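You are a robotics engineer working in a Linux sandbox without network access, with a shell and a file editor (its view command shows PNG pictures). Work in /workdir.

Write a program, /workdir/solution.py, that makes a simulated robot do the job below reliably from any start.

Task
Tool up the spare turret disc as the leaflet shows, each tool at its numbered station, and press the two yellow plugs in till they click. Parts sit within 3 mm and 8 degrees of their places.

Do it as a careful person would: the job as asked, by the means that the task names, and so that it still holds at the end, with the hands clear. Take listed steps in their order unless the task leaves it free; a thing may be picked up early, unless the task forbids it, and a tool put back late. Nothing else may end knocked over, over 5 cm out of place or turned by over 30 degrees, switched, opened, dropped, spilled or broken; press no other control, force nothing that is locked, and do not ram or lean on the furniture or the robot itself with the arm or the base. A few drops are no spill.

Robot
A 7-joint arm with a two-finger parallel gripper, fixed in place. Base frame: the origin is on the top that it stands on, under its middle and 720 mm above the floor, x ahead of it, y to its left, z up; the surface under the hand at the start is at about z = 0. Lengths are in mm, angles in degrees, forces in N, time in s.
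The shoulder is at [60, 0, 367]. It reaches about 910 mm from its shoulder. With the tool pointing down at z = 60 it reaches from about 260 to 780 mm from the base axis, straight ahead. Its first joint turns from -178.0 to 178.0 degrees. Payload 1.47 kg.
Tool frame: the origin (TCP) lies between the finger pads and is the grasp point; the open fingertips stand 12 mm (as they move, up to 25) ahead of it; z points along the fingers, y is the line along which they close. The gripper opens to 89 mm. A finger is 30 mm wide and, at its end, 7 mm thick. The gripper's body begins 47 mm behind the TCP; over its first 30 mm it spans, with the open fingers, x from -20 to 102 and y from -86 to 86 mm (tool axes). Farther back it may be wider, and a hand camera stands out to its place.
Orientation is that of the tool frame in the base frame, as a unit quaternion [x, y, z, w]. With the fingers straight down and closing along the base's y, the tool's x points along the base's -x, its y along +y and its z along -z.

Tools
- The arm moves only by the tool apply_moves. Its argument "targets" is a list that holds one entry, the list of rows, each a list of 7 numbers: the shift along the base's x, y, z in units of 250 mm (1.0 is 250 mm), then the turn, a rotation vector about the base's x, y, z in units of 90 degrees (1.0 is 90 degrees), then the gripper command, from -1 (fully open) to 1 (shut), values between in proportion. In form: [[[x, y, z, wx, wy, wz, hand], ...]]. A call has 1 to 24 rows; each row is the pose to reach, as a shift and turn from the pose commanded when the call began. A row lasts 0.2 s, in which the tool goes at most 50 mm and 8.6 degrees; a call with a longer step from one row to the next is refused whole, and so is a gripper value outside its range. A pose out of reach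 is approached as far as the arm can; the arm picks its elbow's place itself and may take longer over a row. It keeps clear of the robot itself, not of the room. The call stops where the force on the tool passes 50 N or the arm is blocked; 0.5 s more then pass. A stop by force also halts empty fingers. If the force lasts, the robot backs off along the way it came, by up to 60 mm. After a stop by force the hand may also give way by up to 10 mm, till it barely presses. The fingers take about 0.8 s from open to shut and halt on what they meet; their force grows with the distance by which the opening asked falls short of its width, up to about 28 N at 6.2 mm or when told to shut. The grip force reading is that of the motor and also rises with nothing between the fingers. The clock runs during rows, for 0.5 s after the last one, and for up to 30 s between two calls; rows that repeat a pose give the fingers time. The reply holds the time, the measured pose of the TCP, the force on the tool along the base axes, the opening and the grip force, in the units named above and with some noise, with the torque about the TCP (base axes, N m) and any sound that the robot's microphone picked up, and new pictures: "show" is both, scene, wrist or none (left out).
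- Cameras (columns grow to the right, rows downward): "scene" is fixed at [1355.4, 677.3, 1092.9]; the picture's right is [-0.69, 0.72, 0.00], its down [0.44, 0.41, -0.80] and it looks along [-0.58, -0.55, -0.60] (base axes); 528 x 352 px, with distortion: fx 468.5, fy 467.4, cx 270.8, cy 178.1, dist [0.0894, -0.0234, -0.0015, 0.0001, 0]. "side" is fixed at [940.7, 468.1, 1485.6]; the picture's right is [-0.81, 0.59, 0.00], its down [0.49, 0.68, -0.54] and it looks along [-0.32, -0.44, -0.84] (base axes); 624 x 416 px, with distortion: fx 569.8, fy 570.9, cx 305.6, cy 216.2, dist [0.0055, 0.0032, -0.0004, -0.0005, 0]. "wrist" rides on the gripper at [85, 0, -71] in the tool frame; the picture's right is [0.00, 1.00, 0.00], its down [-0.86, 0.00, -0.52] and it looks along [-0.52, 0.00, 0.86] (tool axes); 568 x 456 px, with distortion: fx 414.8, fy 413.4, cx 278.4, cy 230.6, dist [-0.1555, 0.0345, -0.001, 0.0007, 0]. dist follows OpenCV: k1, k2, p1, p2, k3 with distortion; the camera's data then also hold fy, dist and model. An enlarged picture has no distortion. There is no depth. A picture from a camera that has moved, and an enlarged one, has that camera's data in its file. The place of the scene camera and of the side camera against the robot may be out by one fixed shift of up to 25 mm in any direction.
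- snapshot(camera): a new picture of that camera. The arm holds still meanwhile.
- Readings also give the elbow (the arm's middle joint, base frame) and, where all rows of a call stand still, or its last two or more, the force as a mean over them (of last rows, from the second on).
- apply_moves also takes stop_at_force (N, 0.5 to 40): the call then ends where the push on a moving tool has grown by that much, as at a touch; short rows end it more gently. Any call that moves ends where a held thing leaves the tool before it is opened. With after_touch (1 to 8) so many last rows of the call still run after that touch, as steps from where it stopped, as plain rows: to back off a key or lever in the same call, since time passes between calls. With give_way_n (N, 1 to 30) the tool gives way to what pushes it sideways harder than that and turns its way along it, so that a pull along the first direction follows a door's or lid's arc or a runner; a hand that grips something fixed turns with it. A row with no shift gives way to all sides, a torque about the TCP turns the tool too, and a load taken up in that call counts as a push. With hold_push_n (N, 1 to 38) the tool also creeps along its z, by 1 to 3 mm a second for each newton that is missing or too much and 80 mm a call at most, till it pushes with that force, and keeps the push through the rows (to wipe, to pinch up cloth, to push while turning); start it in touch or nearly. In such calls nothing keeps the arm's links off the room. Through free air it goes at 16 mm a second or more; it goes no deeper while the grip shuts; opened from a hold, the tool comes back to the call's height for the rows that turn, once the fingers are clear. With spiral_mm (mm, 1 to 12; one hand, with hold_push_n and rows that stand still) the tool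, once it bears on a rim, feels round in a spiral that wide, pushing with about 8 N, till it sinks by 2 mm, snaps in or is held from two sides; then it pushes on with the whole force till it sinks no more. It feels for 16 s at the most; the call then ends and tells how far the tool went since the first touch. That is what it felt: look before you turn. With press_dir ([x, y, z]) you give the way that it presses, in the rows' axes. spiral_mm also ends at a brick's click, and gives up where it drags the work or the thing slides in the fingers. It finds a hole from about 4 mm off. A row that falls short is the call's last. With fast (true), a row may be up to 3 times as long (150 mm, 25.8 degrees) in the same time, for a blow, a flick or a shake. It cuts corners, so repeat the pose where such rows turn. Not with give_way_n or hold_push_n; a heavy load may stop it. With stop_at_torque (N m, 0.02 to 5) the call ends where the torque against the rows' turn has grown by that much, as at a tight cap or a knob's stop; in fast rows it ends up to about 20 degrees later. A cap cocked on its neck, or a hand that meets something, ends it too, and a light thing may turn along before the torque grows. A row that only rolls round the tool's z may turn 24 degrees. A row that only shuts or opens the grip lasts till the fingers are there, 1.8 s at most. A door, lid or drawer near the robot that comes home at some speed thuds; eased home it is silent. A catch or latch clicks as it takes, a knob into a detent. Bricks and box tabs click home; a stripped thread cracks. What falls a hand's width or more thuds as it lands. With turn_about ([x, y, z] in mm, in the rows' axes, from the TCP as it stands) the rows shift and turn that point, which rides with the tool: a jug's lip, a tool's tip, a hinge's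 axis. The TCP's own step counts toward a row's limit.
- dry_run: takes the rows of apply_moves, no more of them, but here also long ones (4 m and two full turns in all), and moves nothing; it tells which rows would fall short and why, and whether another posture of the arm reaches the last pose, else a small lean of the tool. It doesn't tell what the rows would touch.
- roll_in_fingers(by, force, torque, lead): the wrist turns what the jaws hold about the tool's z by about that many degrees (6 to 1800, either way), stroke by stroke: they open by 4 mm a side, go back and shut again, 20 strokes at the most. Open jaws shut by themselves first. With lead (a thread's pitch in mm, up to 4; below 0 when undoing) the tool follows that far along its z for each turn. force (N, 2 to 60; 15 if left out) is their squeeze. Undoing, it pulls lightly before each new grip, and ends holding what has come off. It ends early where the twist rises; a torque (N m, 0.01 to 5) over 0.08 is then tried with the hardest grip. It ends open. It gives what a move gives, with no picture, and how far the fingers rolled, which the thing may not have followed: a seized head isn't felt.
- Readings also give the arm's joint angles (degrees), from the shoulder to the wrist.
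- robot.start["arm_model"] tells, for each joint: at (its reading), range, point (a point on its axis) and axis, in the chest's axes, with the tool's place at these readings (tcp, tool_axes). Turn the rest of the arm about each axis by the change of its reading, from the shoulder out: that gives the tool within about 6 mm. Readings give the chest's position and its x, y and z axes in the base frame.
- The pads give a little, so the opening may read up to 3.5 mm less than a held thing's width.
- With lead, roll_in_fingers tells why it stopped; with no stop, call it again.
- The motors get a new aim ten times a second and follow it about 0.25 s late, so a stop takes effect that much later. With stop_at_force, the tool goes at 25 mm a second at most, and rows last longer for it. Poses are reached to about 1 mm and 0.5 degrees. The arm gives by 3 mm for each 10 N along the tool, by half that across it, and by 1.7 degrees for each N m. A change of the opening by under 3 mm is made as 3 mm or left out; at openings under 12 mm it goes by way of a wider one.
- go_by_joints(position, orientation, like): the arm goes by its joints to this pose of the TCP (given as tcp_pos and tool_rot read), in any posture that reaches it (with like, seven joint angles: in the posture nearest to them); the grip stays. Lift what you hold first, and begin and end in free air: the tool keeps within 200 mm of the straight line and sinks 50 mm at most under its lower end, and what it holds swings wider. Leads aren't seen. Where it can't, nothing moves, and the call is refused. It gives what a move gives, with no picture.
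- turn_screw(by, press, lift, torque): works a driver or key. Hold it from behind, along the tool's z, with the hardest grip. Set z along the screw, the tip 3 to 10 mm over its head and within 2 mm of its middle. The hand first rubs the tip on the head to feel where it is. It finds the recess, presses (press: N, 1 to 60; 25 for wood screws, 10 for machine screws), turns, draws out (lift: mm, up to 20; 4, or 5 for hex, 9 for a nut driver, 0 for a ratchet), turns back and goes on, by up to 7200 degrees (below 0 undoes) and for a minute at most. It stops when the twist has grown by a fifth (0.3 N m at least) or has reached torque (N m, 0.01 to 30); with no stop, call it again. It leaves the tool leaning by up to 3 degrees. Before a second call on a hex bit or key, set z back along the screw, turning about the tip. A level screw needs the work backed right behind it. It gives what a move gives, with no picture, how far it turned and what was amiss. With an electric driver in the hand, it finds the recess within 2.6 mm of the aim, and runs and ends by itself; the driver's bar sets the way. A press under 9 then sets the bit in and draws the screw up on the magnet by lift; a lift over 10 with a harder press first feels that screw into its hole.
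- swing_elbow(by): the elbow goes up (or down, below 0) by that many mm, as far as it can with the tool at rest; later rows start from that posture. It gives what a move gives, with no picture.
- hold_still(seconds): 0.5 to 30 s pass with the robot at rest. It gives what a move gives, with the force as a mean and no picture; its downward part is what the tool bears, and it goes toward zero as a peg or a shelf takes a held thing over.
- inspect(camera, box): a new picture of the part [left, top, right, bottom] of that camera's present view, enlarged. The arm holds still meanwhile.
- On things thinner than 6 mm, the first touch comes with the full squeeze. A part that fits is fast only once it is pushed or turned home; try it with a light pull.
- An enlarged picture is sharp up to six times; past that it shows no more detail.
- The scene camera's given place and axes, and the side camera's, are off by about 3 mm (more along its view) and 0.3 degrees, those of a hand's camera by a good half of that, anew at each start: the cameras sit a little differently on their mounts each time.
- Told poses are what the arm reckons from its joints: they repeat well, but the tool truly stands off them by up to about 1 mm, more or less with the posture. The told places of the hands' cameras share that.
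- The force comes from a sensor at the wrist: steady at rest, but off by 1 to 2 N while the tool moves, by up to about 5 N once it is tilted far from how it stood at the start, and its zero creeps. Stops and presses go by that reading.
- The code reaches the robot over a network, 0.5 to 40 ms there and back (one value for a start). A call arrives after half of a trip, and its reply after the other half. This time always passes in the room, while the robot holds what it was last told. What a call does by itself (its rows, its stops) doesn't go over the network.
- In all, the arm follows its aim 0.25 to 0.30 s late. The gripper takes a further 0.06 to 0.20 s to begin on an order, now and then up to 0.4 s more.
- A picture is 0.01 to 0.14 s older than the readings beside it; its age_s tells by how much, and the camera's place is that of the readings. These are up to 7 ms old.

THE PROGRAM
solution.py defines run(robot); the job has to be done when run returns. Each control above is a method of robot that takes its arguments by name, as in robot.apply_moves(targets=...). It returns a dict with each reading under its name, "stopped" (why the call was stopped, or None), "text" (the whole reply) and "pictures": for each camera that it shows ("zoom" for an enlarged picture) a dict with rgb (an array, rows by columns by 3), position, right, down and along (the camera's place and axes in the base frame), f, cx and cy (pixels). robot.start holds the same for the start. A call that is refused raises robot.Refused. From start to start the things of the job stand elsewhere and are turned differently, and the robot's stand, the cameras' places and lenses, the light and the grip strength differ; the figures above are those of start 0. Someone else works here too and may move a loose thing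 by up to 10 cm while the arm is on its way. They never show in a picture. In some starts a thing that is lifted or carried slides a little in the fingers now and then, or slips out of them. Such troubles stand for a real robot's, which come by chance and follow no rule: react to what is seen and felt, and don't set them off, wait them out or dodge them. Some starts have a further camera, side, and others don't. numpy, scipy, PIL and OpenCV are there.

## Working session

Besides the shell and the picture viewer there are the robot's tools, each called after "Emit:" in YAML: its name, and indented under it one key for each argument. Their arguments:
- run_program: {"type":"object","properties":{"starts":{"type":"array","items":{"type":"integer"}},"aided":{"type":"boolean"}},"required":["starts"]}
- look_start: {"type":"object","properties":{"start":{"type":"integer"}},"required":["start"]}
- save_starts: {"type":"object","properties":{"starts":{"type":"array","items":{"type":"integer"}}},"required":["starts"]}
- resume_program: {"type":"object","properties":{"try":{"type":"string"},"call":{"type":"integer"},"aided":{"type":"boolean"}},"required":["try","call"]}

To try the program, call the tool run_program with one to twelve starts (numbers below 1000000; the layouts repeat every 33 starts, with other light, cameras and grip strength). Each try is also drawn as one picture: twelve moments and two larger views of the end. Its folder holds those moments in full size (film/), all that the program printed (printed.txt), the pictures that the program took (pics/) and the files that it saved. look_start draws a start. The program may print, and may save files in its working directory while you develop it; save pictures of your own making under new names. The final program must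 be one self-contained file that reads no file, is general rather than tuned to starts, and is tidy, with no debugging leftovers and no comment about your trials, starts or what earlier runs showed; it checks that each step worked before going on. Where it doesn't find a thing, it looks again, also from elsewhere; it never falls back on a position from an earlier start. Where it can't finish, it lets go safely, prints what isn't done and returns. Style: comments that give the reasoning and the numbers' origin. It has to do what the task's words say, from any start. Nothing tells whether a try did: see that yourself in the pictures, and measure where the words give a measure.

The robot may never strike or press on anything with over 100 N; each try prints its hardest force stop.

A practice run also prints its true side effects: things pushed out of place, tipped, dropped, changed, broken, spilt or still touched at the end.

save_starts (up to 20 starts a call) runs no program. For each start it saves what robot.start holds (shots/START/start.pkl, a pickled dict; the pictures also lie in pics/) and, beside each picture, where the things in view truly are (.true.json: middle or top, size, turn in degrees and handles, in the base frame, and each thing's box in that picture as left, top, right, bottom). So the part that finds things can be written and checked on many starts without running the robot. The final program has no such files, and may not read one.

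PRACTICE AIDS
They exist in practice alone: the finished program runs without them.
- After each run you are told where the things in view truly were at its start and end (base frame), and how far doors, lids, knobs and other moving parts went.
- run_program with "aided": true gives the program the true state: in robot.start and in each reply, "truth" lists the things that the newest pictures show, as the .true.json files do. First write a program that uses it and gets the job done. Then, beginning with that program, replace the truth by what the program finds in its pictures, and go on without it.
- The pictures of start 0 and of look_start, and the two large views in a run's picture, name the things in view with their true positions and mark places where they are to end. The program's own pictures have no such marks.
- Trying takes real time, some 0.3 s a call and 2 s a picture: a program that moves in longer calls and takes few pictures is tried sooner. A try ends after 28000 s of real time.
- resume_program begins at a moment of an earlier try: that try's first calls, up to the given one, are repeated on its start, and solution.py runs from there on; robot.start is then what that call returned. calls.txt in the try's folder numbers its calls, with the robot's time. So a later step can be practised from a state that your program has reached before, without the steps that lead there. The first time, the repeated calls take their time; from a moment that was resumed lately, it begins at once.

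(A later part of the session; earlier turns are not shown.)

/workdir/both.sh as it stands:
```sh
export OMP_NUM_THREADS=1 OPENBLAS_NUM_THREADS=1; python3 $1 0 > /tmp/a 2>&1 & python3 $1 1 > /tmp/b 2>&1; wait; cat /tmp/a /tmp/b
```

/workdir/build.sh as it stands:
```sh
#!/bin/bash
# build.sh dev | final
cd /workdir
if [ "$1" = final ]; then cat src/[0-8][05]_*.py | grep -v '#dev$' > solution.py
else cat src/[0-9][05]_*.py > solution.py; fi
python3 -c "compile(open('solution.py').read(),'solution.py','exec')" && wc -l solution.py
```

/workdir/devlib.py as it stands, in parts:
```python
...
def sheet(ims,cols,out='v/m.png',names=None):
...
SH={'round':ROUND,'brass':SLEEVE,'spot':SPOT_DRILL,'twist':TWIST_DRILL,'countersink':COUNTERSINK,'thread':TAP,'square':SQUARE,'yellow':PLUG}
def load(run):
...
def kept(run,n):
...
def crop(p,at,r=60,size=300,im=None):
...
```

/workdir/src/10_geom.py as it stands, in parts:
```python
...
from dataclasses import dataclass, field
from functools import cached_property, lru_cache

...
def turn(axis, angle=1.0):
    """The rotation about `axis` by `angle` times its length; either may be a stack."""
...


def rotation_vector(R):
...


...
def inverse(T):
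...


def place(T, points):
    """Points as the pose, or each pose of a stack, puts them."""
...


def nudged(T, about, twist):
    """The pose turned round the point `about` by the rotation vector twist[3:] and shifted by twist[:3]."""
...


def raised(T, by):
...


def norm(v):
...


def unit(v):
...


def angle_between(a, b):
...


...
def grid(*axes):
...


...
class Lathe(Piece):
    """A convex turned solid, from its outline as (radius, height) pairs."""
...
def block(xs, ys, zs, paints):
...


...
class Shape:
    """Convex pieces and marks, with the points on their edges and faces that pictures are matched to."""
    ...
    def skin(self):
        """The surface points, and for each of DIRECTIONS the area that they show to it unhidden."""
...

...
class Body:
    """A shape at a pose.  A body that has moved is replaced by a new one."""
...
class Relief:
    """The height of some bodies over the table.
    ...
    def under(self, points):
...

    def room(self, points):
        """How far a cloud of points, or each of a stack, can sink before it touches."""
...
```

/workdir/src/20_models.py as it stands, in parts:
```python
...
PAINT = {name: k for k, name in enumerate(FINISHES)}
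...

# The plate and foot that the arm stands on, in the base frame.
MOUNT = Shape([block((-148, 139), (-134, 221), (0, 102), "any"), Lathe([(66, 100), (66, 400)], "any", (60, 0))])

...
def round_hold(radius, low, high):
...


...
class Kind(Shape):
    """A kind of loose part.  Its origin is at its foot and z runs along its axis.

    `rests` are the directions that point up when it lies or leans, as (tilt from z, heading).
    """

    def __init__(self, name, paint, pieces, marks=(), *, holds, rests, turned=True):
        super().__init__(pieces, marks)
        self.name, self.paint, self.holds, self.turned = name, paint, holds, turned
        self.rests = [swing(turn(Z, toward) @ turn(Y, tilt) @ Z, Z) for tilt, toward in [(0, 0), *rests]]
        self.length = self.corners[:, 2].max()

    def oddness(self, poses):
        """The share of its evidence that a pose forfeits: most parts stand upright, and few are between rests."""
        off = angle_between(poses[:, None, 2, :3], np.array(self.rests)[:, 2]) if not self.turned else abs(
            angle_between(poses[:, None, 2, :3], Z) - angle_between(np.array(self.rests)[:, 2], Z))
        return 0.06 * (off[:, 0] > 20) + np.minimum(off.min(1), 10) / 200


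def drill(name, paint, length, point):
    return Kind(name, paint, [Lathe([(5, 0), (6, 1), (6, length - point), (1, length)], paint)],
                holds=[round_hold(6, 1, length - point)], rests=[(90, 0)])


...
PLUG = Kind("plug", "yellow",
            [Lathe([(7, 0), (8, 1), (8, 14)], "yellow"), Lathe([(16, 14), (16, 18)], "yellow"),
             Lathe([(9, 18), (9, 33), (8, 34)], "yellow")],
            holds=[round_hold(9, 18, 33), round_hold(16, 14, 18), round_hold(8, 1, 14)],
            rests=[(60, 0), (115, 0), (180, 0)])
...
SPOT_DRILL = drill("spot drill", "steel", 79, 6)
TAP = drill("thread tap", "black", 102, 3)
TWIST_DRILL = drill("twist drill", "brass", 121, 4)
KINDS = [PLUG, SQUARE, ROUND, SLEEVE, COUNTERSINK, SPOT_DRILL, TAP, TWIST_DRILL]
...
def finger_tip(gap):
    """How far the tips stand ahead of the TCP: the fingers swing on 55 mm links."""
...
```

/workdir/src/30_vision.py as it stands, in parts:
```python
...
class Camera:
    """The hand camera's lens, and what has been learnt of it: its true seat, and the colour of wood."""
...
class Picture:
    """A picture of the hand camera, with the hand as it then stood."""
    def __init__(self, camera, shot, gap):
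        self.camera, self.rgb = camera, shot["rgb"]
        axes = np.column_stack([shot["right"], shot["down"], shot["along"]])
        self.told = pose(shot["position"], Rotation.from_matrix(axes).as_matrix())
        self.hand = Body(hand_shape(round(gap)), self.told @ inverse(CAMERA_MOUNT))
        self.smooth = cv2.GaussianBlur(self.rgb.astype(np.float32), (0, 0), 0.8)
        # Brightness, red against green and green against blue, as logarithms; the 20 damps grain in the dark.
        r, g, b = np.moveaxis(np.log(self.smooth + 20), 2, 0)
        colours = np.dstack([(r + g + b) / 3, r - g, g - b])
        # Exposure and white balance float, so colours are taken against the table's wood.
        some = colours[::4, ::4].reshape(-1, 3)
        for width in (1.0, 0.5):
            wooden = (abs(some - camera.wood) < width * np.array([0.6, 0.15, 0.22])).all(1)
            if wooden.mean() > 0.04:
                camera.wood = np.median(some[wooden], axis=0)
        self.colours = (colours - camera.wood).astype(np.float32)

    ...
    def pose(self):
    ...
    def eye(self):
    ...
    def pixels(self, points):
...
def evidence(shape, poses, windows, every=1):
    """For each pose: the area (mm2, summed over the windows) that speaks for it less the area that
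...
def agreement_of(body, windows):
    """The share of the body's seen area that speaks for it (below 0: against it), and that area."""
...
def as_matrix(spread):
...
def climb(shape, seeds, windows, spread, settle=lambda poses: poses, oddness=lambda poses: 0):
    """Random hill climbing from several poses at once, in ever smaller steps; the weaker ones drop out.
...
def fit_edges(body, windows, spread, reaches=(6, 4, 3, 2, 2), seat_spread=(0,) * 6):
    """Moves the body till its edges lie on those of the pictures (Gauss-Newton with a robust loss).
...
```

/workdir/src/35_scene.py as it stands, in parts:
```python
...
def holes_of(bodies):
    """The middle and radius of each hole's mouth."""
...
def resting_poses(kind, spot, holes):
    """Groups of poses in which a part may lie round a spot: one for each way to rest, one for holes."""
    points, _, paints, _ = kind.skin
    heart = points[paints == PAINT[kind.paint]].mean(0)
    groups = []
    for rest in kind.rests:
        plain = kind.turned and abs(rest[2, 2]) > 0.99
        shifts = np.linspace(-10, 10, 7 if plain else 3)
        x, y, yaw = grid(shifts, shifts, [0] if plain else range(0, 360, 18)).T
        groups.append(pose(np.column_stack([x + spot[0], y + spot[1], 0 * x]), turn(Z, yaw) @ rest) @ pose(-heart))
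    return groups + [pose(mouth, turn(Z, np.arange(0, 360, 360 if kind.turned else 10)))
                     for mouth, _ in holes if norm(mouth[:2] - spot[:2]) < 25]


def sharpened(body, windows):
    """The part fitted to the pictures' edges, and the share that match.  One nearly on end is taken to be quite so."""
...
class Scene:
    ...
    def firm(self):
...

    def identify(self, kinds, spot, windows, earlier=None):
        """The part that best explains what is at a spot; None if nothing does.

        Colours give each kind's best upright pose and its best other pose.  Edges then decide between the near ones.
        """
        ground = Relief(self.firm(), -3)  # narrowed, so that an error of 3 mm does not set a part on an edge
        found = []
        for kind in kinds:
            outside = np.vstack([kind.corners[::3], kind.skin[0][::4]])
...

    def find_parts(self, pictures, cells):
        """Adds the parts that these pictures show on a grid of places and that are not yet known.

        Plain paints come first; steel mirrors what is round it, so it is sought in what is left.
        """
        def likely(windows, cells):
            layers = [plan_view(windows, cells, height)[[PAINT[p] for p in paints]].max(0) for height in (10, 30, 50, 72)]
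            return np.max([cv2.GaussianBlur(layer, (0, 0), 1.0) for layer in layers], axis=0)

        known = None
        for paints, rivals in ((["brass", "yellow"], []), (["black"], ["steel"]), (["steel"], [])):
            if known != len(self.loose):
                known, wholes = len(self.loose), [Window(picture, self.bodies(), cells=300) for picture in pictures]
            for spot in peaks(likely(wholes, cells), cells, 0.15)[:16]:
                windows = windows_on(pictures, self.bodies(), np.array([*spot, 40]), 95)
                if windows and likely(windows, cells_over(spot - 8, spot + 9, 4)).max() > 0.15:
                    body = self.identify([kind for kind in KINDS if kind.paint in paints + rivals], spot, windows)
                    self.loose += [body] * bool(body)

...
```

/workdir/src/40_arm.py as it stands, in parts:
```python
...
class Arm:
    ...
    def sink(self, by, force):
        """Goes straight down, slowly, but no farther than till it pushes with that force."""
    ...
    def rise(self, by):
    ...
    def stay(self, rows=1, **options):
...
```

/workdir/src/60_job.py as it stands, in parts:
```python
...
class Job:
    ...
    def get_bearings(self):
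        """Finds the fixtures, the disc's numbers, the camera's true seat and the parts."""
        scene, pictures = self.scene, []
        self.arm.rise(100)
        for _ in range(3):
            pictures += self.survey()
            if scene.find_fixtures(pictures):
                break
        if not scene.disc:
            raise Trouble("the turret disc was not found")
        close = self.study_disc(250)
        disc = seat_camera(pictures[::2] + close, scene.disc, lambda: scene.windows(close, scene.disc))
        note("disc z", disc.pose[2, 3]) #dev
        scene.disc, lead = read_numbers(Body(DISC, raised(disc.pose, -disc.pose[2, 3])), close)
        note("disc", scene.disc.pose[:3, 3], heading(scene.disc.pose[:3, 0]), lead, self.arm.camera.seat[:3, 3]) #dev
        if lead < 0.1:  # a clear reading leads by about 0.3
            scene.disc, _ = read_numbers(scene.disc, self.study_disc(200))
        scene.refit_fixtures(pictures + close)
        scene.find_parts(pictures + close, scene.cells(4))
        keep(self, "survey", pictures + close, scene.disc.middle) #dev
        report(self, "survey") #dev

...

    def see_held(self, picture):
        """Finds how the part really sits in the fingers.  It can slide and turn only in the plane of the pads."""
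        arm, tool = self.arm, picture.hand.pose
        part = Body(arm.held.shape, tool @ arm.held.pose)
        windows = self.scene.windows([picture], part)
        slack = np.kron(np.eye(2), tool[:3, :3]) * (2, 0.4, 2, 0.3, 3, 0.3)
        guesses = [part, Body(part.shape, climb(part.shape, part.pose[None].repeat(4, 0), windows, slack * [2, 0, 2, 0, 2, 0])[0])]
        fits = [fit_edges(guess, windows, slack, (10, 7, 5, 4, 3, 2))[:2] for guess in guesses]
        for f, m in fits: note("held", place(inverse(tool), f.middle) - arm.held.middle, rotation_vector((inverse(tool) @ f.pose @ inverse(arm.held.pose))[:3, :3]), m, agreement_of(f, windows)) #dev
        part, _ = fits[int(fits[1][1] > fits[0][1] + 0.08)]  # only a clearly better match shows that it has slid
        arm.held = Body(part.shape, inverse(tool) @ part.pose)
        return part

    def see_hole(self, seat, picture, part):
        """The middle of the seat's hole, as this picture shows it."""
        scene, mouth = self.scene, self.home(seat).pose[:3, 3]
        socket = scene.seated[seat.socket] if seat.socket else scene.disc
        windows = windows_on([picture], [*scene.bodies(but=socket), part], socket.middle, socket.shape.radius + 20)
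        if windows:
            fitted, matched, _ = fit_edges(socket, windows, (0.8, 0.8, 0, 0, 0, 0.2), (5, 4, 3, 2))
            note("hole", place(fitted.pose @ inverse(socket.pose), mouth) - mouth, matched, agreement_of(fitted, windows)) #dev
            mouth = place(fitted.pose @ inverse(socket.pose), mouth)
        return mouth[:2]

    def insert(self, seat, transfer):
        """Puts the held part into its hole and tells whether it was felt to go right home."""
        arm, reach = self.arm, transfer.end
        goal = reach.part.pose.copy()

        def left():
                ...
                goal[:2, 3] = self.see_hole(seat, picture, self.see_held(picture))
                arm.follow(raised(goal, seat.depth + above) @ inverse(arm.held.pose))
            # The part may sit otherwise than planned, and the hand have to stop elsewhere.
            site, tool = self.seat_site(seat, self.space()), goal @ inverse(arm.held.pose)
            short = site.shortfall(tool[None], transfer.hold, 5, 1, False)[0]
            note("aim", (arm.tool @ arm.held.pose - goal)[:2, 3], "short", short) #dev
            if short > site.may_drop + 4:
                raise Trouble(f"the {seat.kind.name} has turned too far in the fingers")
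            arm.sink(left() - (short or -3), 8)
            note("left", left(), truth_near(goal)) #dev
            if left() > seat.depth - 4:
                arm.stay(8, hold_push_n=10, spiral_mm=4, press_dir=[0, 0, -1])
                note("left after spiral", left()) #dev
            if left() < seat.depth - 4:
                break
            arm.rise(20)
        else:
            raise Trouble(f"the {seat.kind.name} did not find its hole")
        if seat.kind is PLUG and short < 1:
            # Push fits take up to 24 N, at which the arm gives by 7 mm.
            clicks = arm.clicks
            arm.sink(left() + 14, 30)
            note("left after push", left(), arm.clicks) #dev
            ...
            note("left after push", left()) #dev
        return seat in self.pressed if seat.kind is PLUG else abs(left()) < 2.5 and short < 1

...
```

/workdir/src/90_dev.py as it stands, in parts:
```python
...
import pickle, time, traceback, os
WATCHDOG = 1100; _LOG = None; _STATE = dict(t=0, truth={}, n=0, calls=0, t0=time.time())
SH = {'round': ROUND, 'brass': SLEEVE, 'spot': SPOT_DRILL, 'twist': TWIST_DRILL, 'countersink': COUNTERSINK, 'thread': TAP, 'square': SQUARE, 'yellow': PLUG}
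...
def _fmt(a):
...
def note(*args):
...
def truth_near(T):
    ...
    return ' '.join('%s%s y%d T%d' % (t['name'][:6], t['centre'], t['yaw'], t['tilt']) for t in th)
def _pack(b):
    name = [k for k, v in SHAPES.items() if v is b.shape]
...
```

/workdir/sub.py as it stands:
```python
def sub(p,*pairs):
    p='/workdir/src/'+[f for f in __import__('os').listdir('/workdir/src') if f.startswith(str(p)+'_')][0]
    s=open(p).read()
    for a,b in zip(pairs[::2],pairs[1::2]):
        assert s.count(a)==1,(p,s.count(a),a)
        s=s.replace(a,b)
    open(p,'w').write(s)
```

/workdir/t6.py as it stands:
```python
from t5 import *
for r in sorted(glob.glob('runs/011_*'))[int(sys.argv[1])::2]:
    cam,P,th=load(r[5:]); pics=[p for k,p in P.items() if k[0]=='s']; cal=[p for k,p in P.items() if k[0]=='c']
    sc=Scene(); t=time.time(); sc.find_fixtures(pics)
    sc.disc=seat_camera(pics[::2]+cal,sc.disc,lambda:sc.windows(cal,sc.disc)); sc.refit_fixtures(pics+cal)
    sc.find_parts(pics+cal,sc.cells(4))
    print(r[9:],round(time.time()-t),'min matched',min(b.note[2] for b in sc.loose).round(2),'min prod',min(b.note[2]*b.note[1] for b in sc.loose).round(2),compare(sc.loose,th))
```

View /workdir/v/m.png

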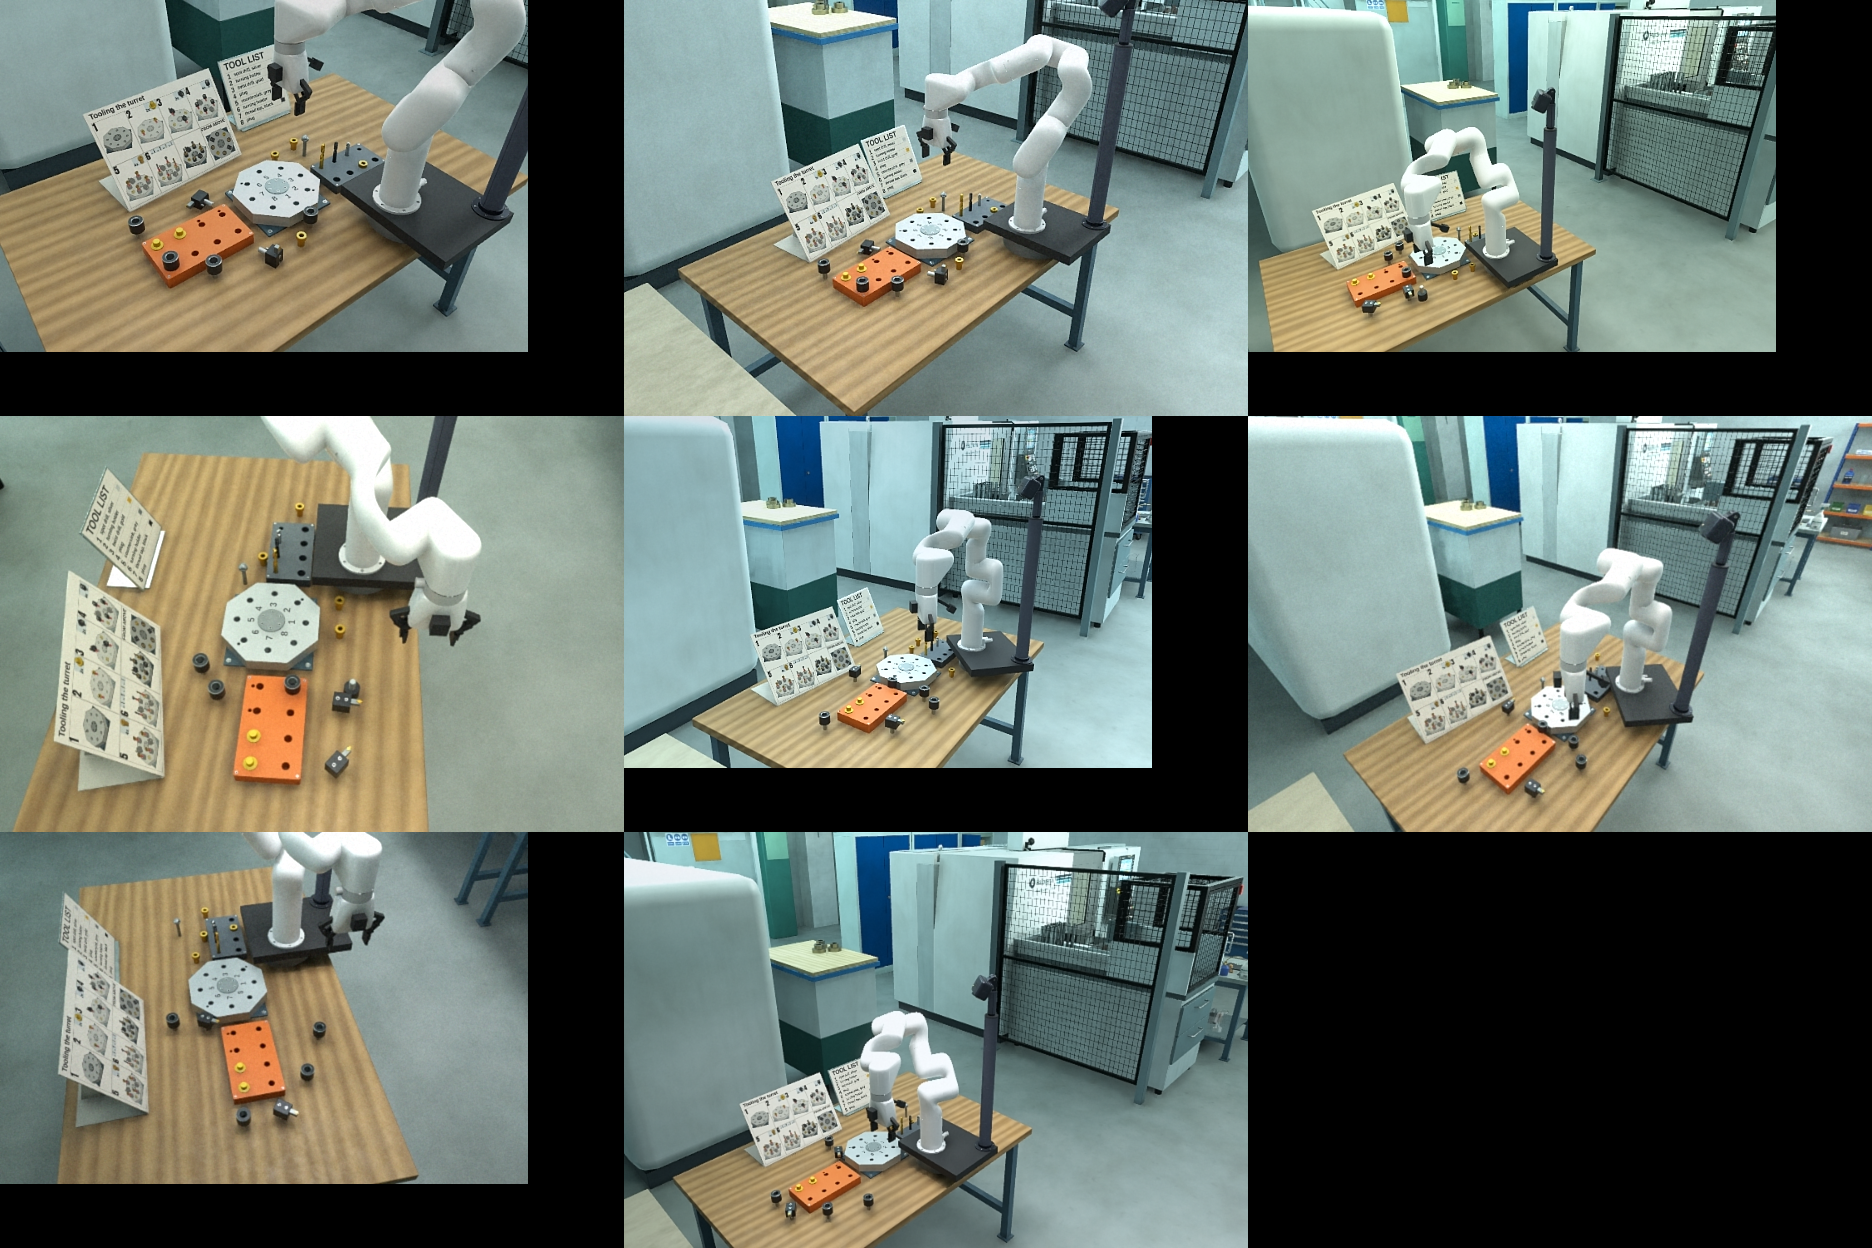

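```bash
cd /workdir && python3 - <<'E'
import json,numpy as np,glob
for s,cam,uv in ((2,'scene',(487,208)),(2,'side',(1097-624,226)),(21,'scene',(1547-1248,261)),(14,'scene',(1023-624,664-416)),(14,'side',(1682-1248,714-416))):
    j=json.load(open(glob.glob(f'shots/{s}/pics/*_{cam}.json')[0]))
    r=np.array(j['along'])+np.array(j['right'])*(uv[0]-j['cx'])/j['f']+np.array(j['down'])*(uv[1]-j['cy'])/j['f']
    p=np.array(j['position']); print((p+r*(105-p[2])/r[2]).round())
from sub import sub
sub(20,'''# The plate and foot that the arm stands on, in the base frame.
MOUNT = Shape([block((-148, 139), (-134, 221), (0, 102), "any"), Lathe([(66, 100), (66, 400)], "any", (60, 0))])''',
'''# The plate that the arm stands on, the arm's foot and the mast behind it, in the base frame.
MOUNT = Shape([block((-148, 139), (-134, 221), (0, 102), "any"), Lathe([(66, 100), (66, 400)], "any", (60, 0)),
               Lathe([(50, 100), (50, 400)], "any", (-100, 170))])''',
'''    `rests` are the directions that point up when it lies or leans, as (tilt from z, heading).
    """
''','''    `rests` are the directions that point up when it lies or leans, as (tilt from z, heading).
    `twins` are the turns that leave its bulk as it was: end for end or, for a block, those of a cube.
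    """
''',
'''        self.length = self.corners[:, 2].max()
''','''        self.length = self.corners[:, 2].max()
        points, _, paints, _ = self.skin
        self.heart = points[paints == PAINT[paint]].mean(0)
        turns = turn(X, [180]) if turned else Rotation.create_group("O").as_matrix()
        self.twins = pose(self.heart, turns[turns.trace(axis1=1, axis2=2) < 2.9]) @ pose(-self.heart)
''',
'''def drill(name, paint, length, point):
    return Kind(name, paint, [Lathe([(5, 0), (6, 1), (6, length - point), (1, length)], paint)],
                holds=[round_hold(6, 1, length - point)], rests=[(90, 0)])
''','''def drill(name, paint, length, point):
    return Kind(name, paint, [Lathe([(5, 0), (6, 1), (6, length - point), (0.3, length)], paint)],
                holds=[round_hold(6, 1, length - point)], rests=[(90, 0)])
''',
'''TAP = drill("thread tap", "black", 102, 3)
''','''TAP = Kind("thread tap", "black",
           [Lathe([(5, 0), (6, 1), (6, 65)], "black"), Lathe([(4.8, 65), (4.8, 76)], "black"),
            Lathe([(6, 76), (6, 98), (4.5, 102)], "black")],
           holds=[round_hold(6, 1, 98)], rests=[(90, 0)])
''')
sub(35,'''    points, _, paints, _ = kind.skin
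    heart = points[paints == PAINT[kind.paint]].mean(0)
''','','pose(-heart))','pose(-kind.heart))')
s=open('src/35_scene.py').read()
a=s.index('    def identify('); b=s.index('    def find_parts(')
s=s[:a]+'''    def guesses(self, kinds, spot, windows, earlier):
        """The parts and poses that the colours at a spot speak for about equally, each with its evidence."""
        ground = Relief(self.firm(), -3)  # narrowed, so that an error of 3 mm does not set a part on an edge

        def settle(kind, poses):
            outside = np.vstack([kind.corners[::3], kind.skin[0][::4]])
            return raised(poses, -ground.room(place(poses, outside)))

        def best_of(kind, poses, count):
            poses = settle(kind, poses)
            return poses[np.argsort(-evidence(kind, poses, windows, 3)[0])[:count]]

        def climbed(kind, seeds):
            T, total, agreement = climb(kind, seeds, windows, (3, 3, 0, 4, 4, 9), partial(settle, kind), kind.oddness)
            return total, Body(kind, T, agreement)

        def leading(found):
            return [(total, body) for total, body in found if total > max(0.8 * max(t for t, _ in found), 120)]

        found = []
        for kind in kinds:
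            seeds = [best_of(kind, group, 2) for group in resting_poses(kind, spot, holes_of(self.firm()))]
            seeds = np.vstack(seeds + ([earlier.pose[None]] if earlier and earlier.shape is kind else []))
            upright = seeds[:, 2, 2] > 0.9
            found += [climbed(kind, seeds[upright]), climbed(kind, seeds[~upright])]
        found = leading(found)
        return leading(found + [climbed(body.shape, best_of(body.shape, body.pose @ body.shape.twins, 5))
                                for _, body in found if body.pose[2, 2] < 0.9 or not body.shape.turned])

    def identify(self, kinds, spot, windows, earlier=None):
        """The part that best explains what is at a spot, by colours and edges; None if nothing does."""
        best, least = None, 0
        for total, body in self.guesses(kinds, spot, windows, earlier):
            # Shadows and dark sides can pass for a lying part, hardly for an upright one.
            enough = 0.06 if body.pose[2, 2] > 0.98 else 0.2
            views = sum(evidence(body.shape, body.pose[None], [window])[0][0] > 15 for window in windows)
            on_board = Relief(self.fixtures).under(body.middle) > 60  # print is no part
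            if body.agreement > 1.4 * enough and (views > 1 or earlier) and not on_board:
                body, matched = sharpened(body, windows)
                body.note = total, body.agreement, matched #dev
                if matched > max(0.3, enough / body.agreement) and total * (0.6 + matched) > least:
                    best, least = body, total * (0.6 + matched)
        return best

'''+s[b:]
open('src/35_scene.py','w').write(s)
sub(10,'from functools import cached_property, lru_cache','from functools import cached_property, lru_cache, partial')
s=open('src/60_job.py').read()
a=s.index('    def see_held('); b=s.index('    def see_hole(')
s=s[:a]+'''    def see_held(self, picture):
        """Finds how the part really sits in the fingers.

        One picture hardly shows a shift along its line of sight.  So the fit is free only in what the
        part's weight can do to it: a slide downward, and a swing between the pads.
        """
        arm, tool = self.arm, picture.hand.pose
        kind, expected = arm.held.shape, tool @ arm.held.pose
        windows = self.scene.windows([picture], Body(kind, expected))
        middle, axis = place(expected, kind.middle), tool[:3, 1]
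        pinch = place(tool, (finger_tip(arm.gap) - 12) * Z)
        slide = np.concatenate([unit(axis * axis[2] - Z), np.zeros(3)])
        swung = np.concatenate([np.radians(np.cross(axis, middle - pinch)), axis])
        slack = np.column_stack([np.kron(np.eye(2), tool[:3, :3])[:, :4] * (0.8, 0.4, 0.8, 0.3), 1.5 * slide, 2 * swung])
        fits = []
        for down, angle in grid((0, 4, 8, 13), (0, -6, 6, -13, 13, -22, 22)):
            guess = Body(kind, nudged(expected, middle, down * slide + angle * swung))
            part, matched, _ = fit_edges(guess, windows, slack, (7, 5, 3, 2))
            # Only a clearly better match shows that it has moved.
            fits.append((matched + agreement_of(part, windows)[0] / 2 - 0.1 * bool(fits) - (down + abs(angle)) / 200, part))
            if len(fits) == 1: first = (matched, agreement_of(part, windows)) #dev
            if len(fits) == 1 and matched > 0.8:
                break
        _, part = max(fits, key=lambda fit: fit[0])
        note("held", first, "choice", np.argmax([f[0] for f in fits]), max(f[0] for f in fits) - fits[0][0], "moved", part.middle - middle, rotation_vector((part.pose @ inverse(expected))[:3, :3]) @ axis, "ERR", truth_error(part)) #dev
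        arm.held = Body(kind, inverse(tool) @ part.pose)
        return part

'''+s[b:]
open('src/60_job.py','w').write(s)
sub(60,'''        for _ in range(3):
            for above in (10, 5):''','''        for _ in range(4):
            for above in (10, 5):''',
'''            arm.sink(left() - (short or -3), 8)
            note("left", left(), truth_near(goal)) #dev
            if left() > seat.depth - 4:
                arm.stay(8, hold_push_n=10, spiral_mm=4, press_dir=[0, 0, -1])
                note("left after spiral", left()) #dev
            if left() < seat.depth - 4:
                break
            arm.rise(20)''','''            arm.sink(left() - (short if short > 1 else -3), 8)
            note("left", left(), truth_near(goal)) #dev
            if left() > seat.depth + 3:
                # It has met the rim sooner than it should: it hangs that much lower than it seemed to.
                arm.held = Body(seat.kind, inverse(arm.tool) @ raised(arm.tool @ arm.held.pose, seat.depth - left()))
            elif left() > seat.depth - 4:
                arm.stay(8, hold_push_n=10, spiral_mm=4, press_dir=[0, 0, -1])
                note("left after spiral", left()) #dev
            if left() < seat.depth - 4:
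                break
            arm.rise(20)''',
'''        if seat.kind is PLUG and short < 1:''','''        if seat.kind is PLUG and short <= 1:''',
'''abs(left()) < 2.5 and short < 1''','''abs(left()) < 2.5 and short <= 1''')
sub(90,'''def _pack(b):''','''def truth_error(b):
    th = [t for t in _STATE.get('last', []) if SH.get(t['name'].split()[0]) is b.shape and norm(b.middle - t['centre']) < 30]
    return ' '.join('%s T%d/%d' % (_fmt(b.middle - t['centre']), angle_between(b.pose[:3, 2], Z), t['tilt']) for t in th)
def _pack(b):''','WATCHDOG = 1100','WATCHDOG = 1300')
E
cat > t7.py <<'E'
from devlib import *
class A: pass
for f in sorted(glob.glob('runs/014_start0/kept/*held*'))[int(sys.argv[1])::2]:
    n=int(os.path.basename(f)[:3]); sc,pics,d=kept('014_start0',n)
    j=A(); j.scene=sc; j.arm=A(); j.arm.held=d['held']; j.arm.gap=pics[0].hand and d['shots'][0][1]
    _STATE['last']=d['truth']; globals()['_LOG']=sys.stdout; _STATE['calls']=n; t=time.time(); print(d['held'].shape.name[:6],end=' ')
    Job.see_held(j,pics[0]); _STATE['t']=time.time()-t
E
bash both.sh t7.py | cut -c1-170
```

```text
[-78. 172. 105.]
[-71. 182. 105.]
[-67. 220. 105.]
[-81. 254. 105.]
[-87. 219. 105.]
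Traceback (most recent call last):
  File "/workdir/t7.py", line 6, in <module>
    _STATE['last']=d['truth']; globals()['_LOG']=sys.stdout; _STATE['calls']=n; t=time.time(); print(d['held'].shape.name[:6],end=' ')
    ^^^^^^
NameError: name '_STATE' is not defined
Traceback (most recent call last):
  File "/workdir/t7.py", line 6, in <module>
    _STATE['last']=d['truth']; globals()['_LOG']=sys.stdout; _STATE['calls']=n; t=time.time(); print(d['held'].shape.name[:6],end=' ')
    ^^^^^^
NameError: name '_STATE' is not defined
```

```bash
cd /workdir && sed -i 's/^from devlib import \*$/from devlib import *\nimport devlib; _STATE=devlib._STATE/; s/globals()\[._LOG.\]=sys.stdout/devlib._LOG=sys.stdout/' t7.py && bash both.sh t7.py | cut -c1-150; cat > t4.py <<'E'
from devlib import *
ims=[]
print({tuple(np.round(pickle.load(open(f'shots/{s}/start.pkl','rb'))['chest position'])) for s in range(40)})
for s in (2,21,14,6,1,17):
    st=pickle.load(open(f'shots/{s}/start.pkl','rb')); sh=st['pictures'].get('side',st['pictures']['scene'])
    cam=Camera(sh); p=Picture(cam,sh,89); im=cv2.resize(p.rgb,None,fx=3,fy=3,interpolation=cv2.INTER_CUBIC)
    for u in p.pixels(MOUNT.shell): cv2.circle(im,tuple(((u+.5)*3).astype(int)),1,(0,255,0),-1)
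    ims.append(crop(p,(0,40,100),330,500,im) if p.rgb.shape[0]==456 else None)
    u=(p.pixels(np.array([0,40,100.]))*3).astype(int); ims[-1]=np.pad(im,((300,300),(300,300),(0,0)))[u[1]+30:u[1]+530,u[0]+20:u[0]+580]
sheet(ims,3)
E
python3 t4.py
```

```text
plug   4    0.0 held (0.69 (0.60 499.19)) choice 0 0.00 moved [-0.1 0.4 -0.9] -0.27 ERR [0.8 1.2 0.8] T0/0
plug   9    0.2 held (0.69 (0.57 504.75)) choice 0 0.00 moved [0.0 0.0 -3.4] -0.46 ERR [-0.1 0.7 0.3] T0/1
square  14    0.2 held (0.57 (0.86 662.25)) choice 0 0.00 moved [-0.5 0.5 -2.2] 0.97 ERR [-1.1 2.1 -0.4] T1/1
square  19    0.3 held (0.49 (0.87 1567.80)) choice 0 0.00 moved [-0.5 0.4 -0.7] 0.77 ERR [0.6 0.5 -0.3] T0/0
round   24    0.3 held (0.74 (0.82 1626.20)) choice 0 0.00 moved [0.0 0.7 -2.0] 0.27 ERR [0.5 1.8 -0.3] T0/0
round   29    0.2 held (0.70 (0.89 1212.44)) choice 0 0.00 moved [0.2 -0.1 -0.0] 0.27 ERR [-0.3 1.4 0.4] T0/0
round   34    0.2 held (0.73 (0.84 1429.87)) choice 0 0.00 moved [-0.0 0.0 -0.8] 0.48 ERR [-0.5 1.2 -0.3] T0/1
round   39    0.2 held (0.75 (0.85 1305.60)) choice 0 0.00 moved [-0.8 -0.2 -0.9] 1.51 ERR [-0.3 0.5 0.3] T1/1
sleeve  44    0.2 held (0.78 (0.90 794.69)) choice 0 0.00 moved [-0.2 0.3 -0.1] 0.15 ERR [0.5 1.6 -0.0] T0/0
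sleeve  53    0.2 held (0.73 (0.93 747.13)) choice 0 0.00 moved [0.3 -0.4 0.6] 0.21 ERR [-0.4 1.2 -0.1] T0/0
sleeve  61    0.2 held (0.73 (0.80 725.74)) choice 0 0.00 moved [-0.0 0.1 -0.4] 0.01 ERR [-0.5 1.4 -0.4] T0/0
sleeve  67    0.2 held (0.80 (0.00 0.00)) choice 0 0.00 moved [0.2 0.6 -0.1] 0.17 ERR [0.4 1.4 0.5] T0/0
counte  73    0.2 held (0.53 (0.34 492.91)) choice 0 0.00 moved [-0.2 -0.6 -0.2] 0.35 ERR [-0.4 1.3 0.6] T0/1
spot d  82    0.2 held (0.53 (0.68 360.56)) choice 0 0.00 moved [0.0 -0.0 0.7] 0.52 ERR [0.2 0.3 1.2] T0/0
spot d  84    0.2 held (0.35 (0.33 169.69)) choice 5 0.17 moved [1.0 -1.0 -0.7] -23.16 ERR [3.9 -2.2 6.2] T22/22
spot d  86    0.1 held (0.43 (0.22 319.18)) choice 0 0.00 moved [-0.1 0.5 2.9] -0.54 ERR [-0.7 -9.0 7.3] T2/3
thread 101    0.1 held (0.72 (0.61 357.01)) choice 0 0.00 moved [-0.2 0.2 -0.2] 0.15 ERR [-1.5 2.4 0.0] T0/2
twist  106    0.2 held (0.84 (0.86 161.61)) choice 0 0.00 moved [-0.0 -0.1 -0.1] 0.04 ERR [-0.2 0.7 0.6] T0/1
plug   5    0.0 held (0.65 (0.48 466.27)) choice 0 0.00 moved [-0.0 0.1 -0.1] 0.13 ERR [-0.2 0.9 0.2] T0/0
plug  10    0.2 held (0.72 (0.46 465.72)) choice 0 0.00 moved [-0.0 -0.0 -0.1] 0.17 ERR [-0.2 0.4 0.7] T0/0
square  15    0.2 held (0.59 (0.86 744.67)) choice 0 0.00 moved [0.0 0.0 -0.0] 0.09 ERR [-1.5 2.6 -0.1] T0/0
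square  20    0.3 held (0.58 (0.92 1506.79)) choice 0 0.00 moved [0.0 -0.0 -0.0] 0.12 ERR [0.7 0.8 0.1] T0/1
round   25    0.3 held (0.74 (0.85 1592.34)) choice 0 0.00 moved [-0.0 0.1 -0.0] -0.04 ERR [-0.0 1.1 0.0] T0/0
round   30    0.2 held (0.77 (0.89 1220.86)) choice 0 0.00 moved [0.1 -0.1 0.0] 0.12 ERR [-0.4 0.9 0.1] T0/0
round   35    0.2 held (0.74 (0.86 1386.53)) choice 0 0.00 moved [-0.0 0.0 -0.0] -0.00 ERR [-0.3 0.8 0.1] T0/0
round   40    0.2 held (0.76 (0.87 1315.72)) choice 0 0.00 moved [-0.0 -0.0 -0.1] 0.06 ERR [0.1 0.5 0.4] T0/0
sleeve  45    0.2 held (0.77 (0.88 723.78)) choice 0 0.00 moved [0.1 -0.1 0.1] 0.11 ERR [0.2 1.4 0.2] T0/0
sleeve  54    0.2 held (0.69 (0.94 705.88)) choice 0 0.00 moved [0.0 -0.0 0.0] 0.08 ERR [0.0 0.7 0.3] T0/0
sleeve  62    0.2 held (0.73 (0.86 674.15)) choice 0 0.00 moved [0.1 -0.1 0.1] 0.15 ERR [-0.6 1.4 -0.1] T0/0
sleeve  68    0.2 held (0.81 (0.00 0.00)) choice 0 0.00 moved [-0.0 -0.1 -0.0] 0.04 ERR [0.7 1.1 1.3] T0/0
counte  74    0.0 held (0.64 (0.26 543.75)) choice 0 0.00 moved [0.0 0.0 -0.3] 0.12 ERR [0.7 0.1 0.9] T0/1
spot d  83    0.2 held (0.57 (0.73 312.22)) choice 0 0.00 moved [-0.0 0.0 0.0] 0.22 ERR [0.3 0.6 5.0] T0/4
spot d  85    0.2 held (0.42 (0.56 188.81)) choice 3 0.04 moved [3.2 -3.2 -3.1] -12.07 ERR [6.3 -5.5 18.5] T11/19
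thread 100    0.1 held (0.58 (0.64 373.19)) choice 0 0.00 moved [-0.0 0.1 -0.4] 0.99 ERR [-1.2 1.6 0.8] T0/0
twist  105    0.2 held (0.78 (0.88 158.95)) choice 0 0.00 moved [-0.1 -0.2 -0.4] 0.77 ERR [-0.1 0.8 0.6] T0/0
{(np.float64(-0.0), np.float64(-0.0), np.float64(367.0))}
```

View /workdir/v/m.png

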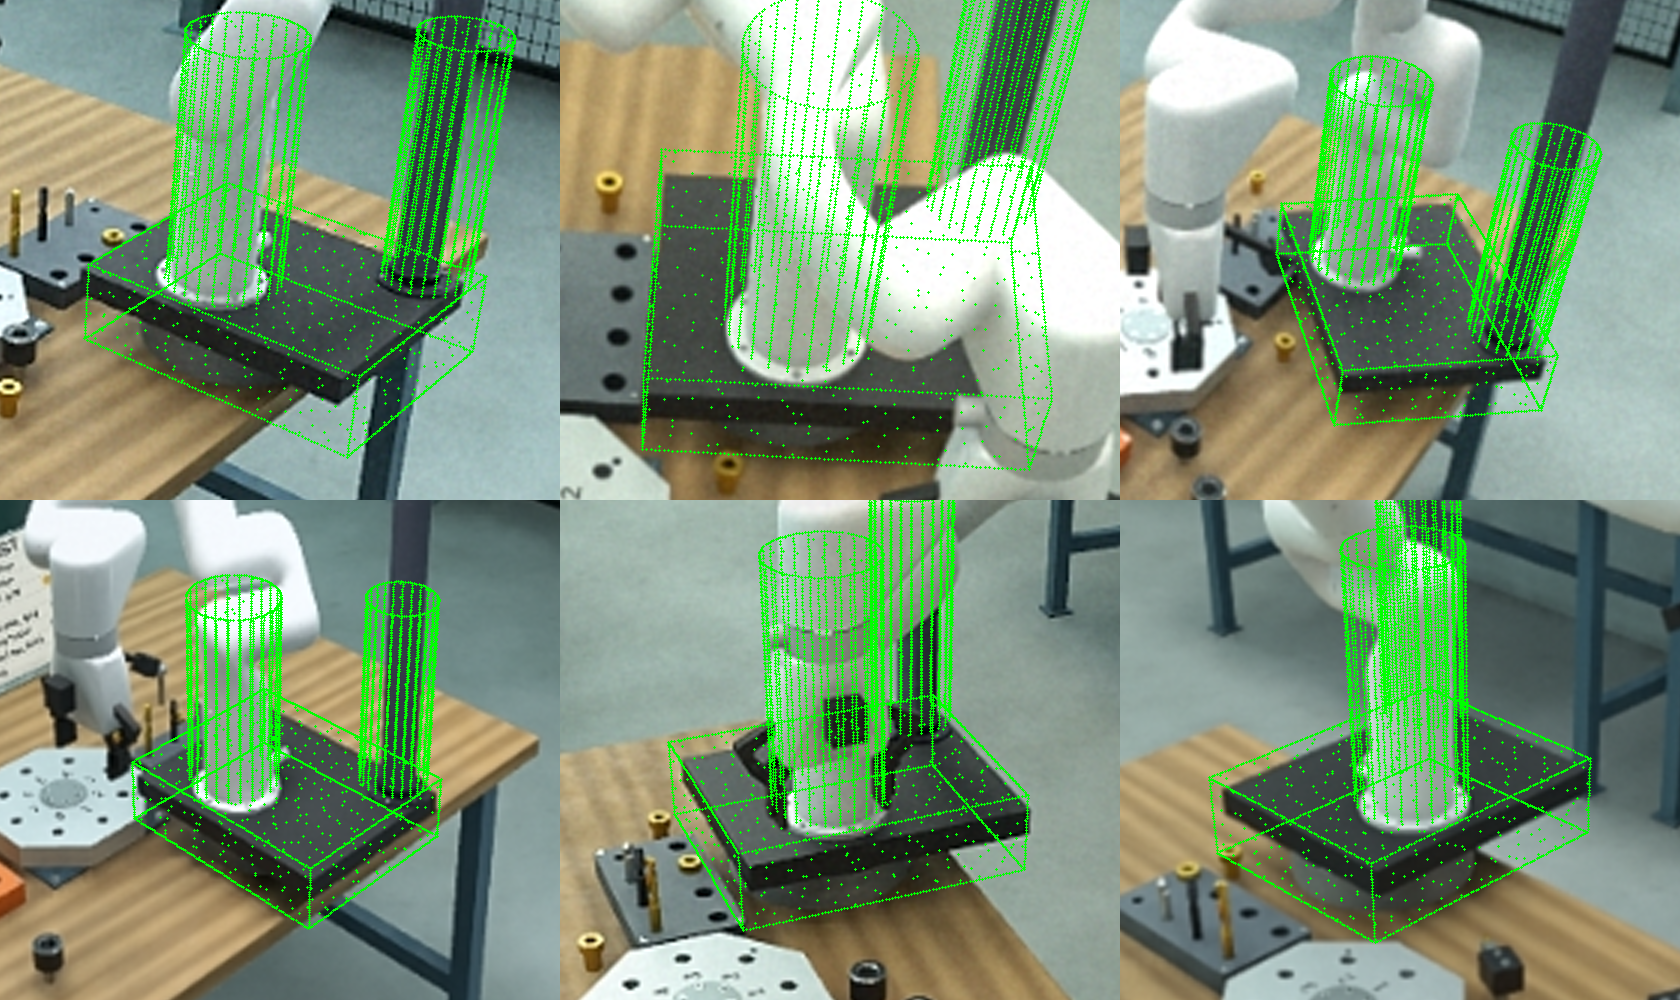

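```bash
cd /workdir && ./build.sh dev
(bash both.sh t6.py > /tmp/t6.out 2>&1 &)
```

```text
1948 solution.py
```

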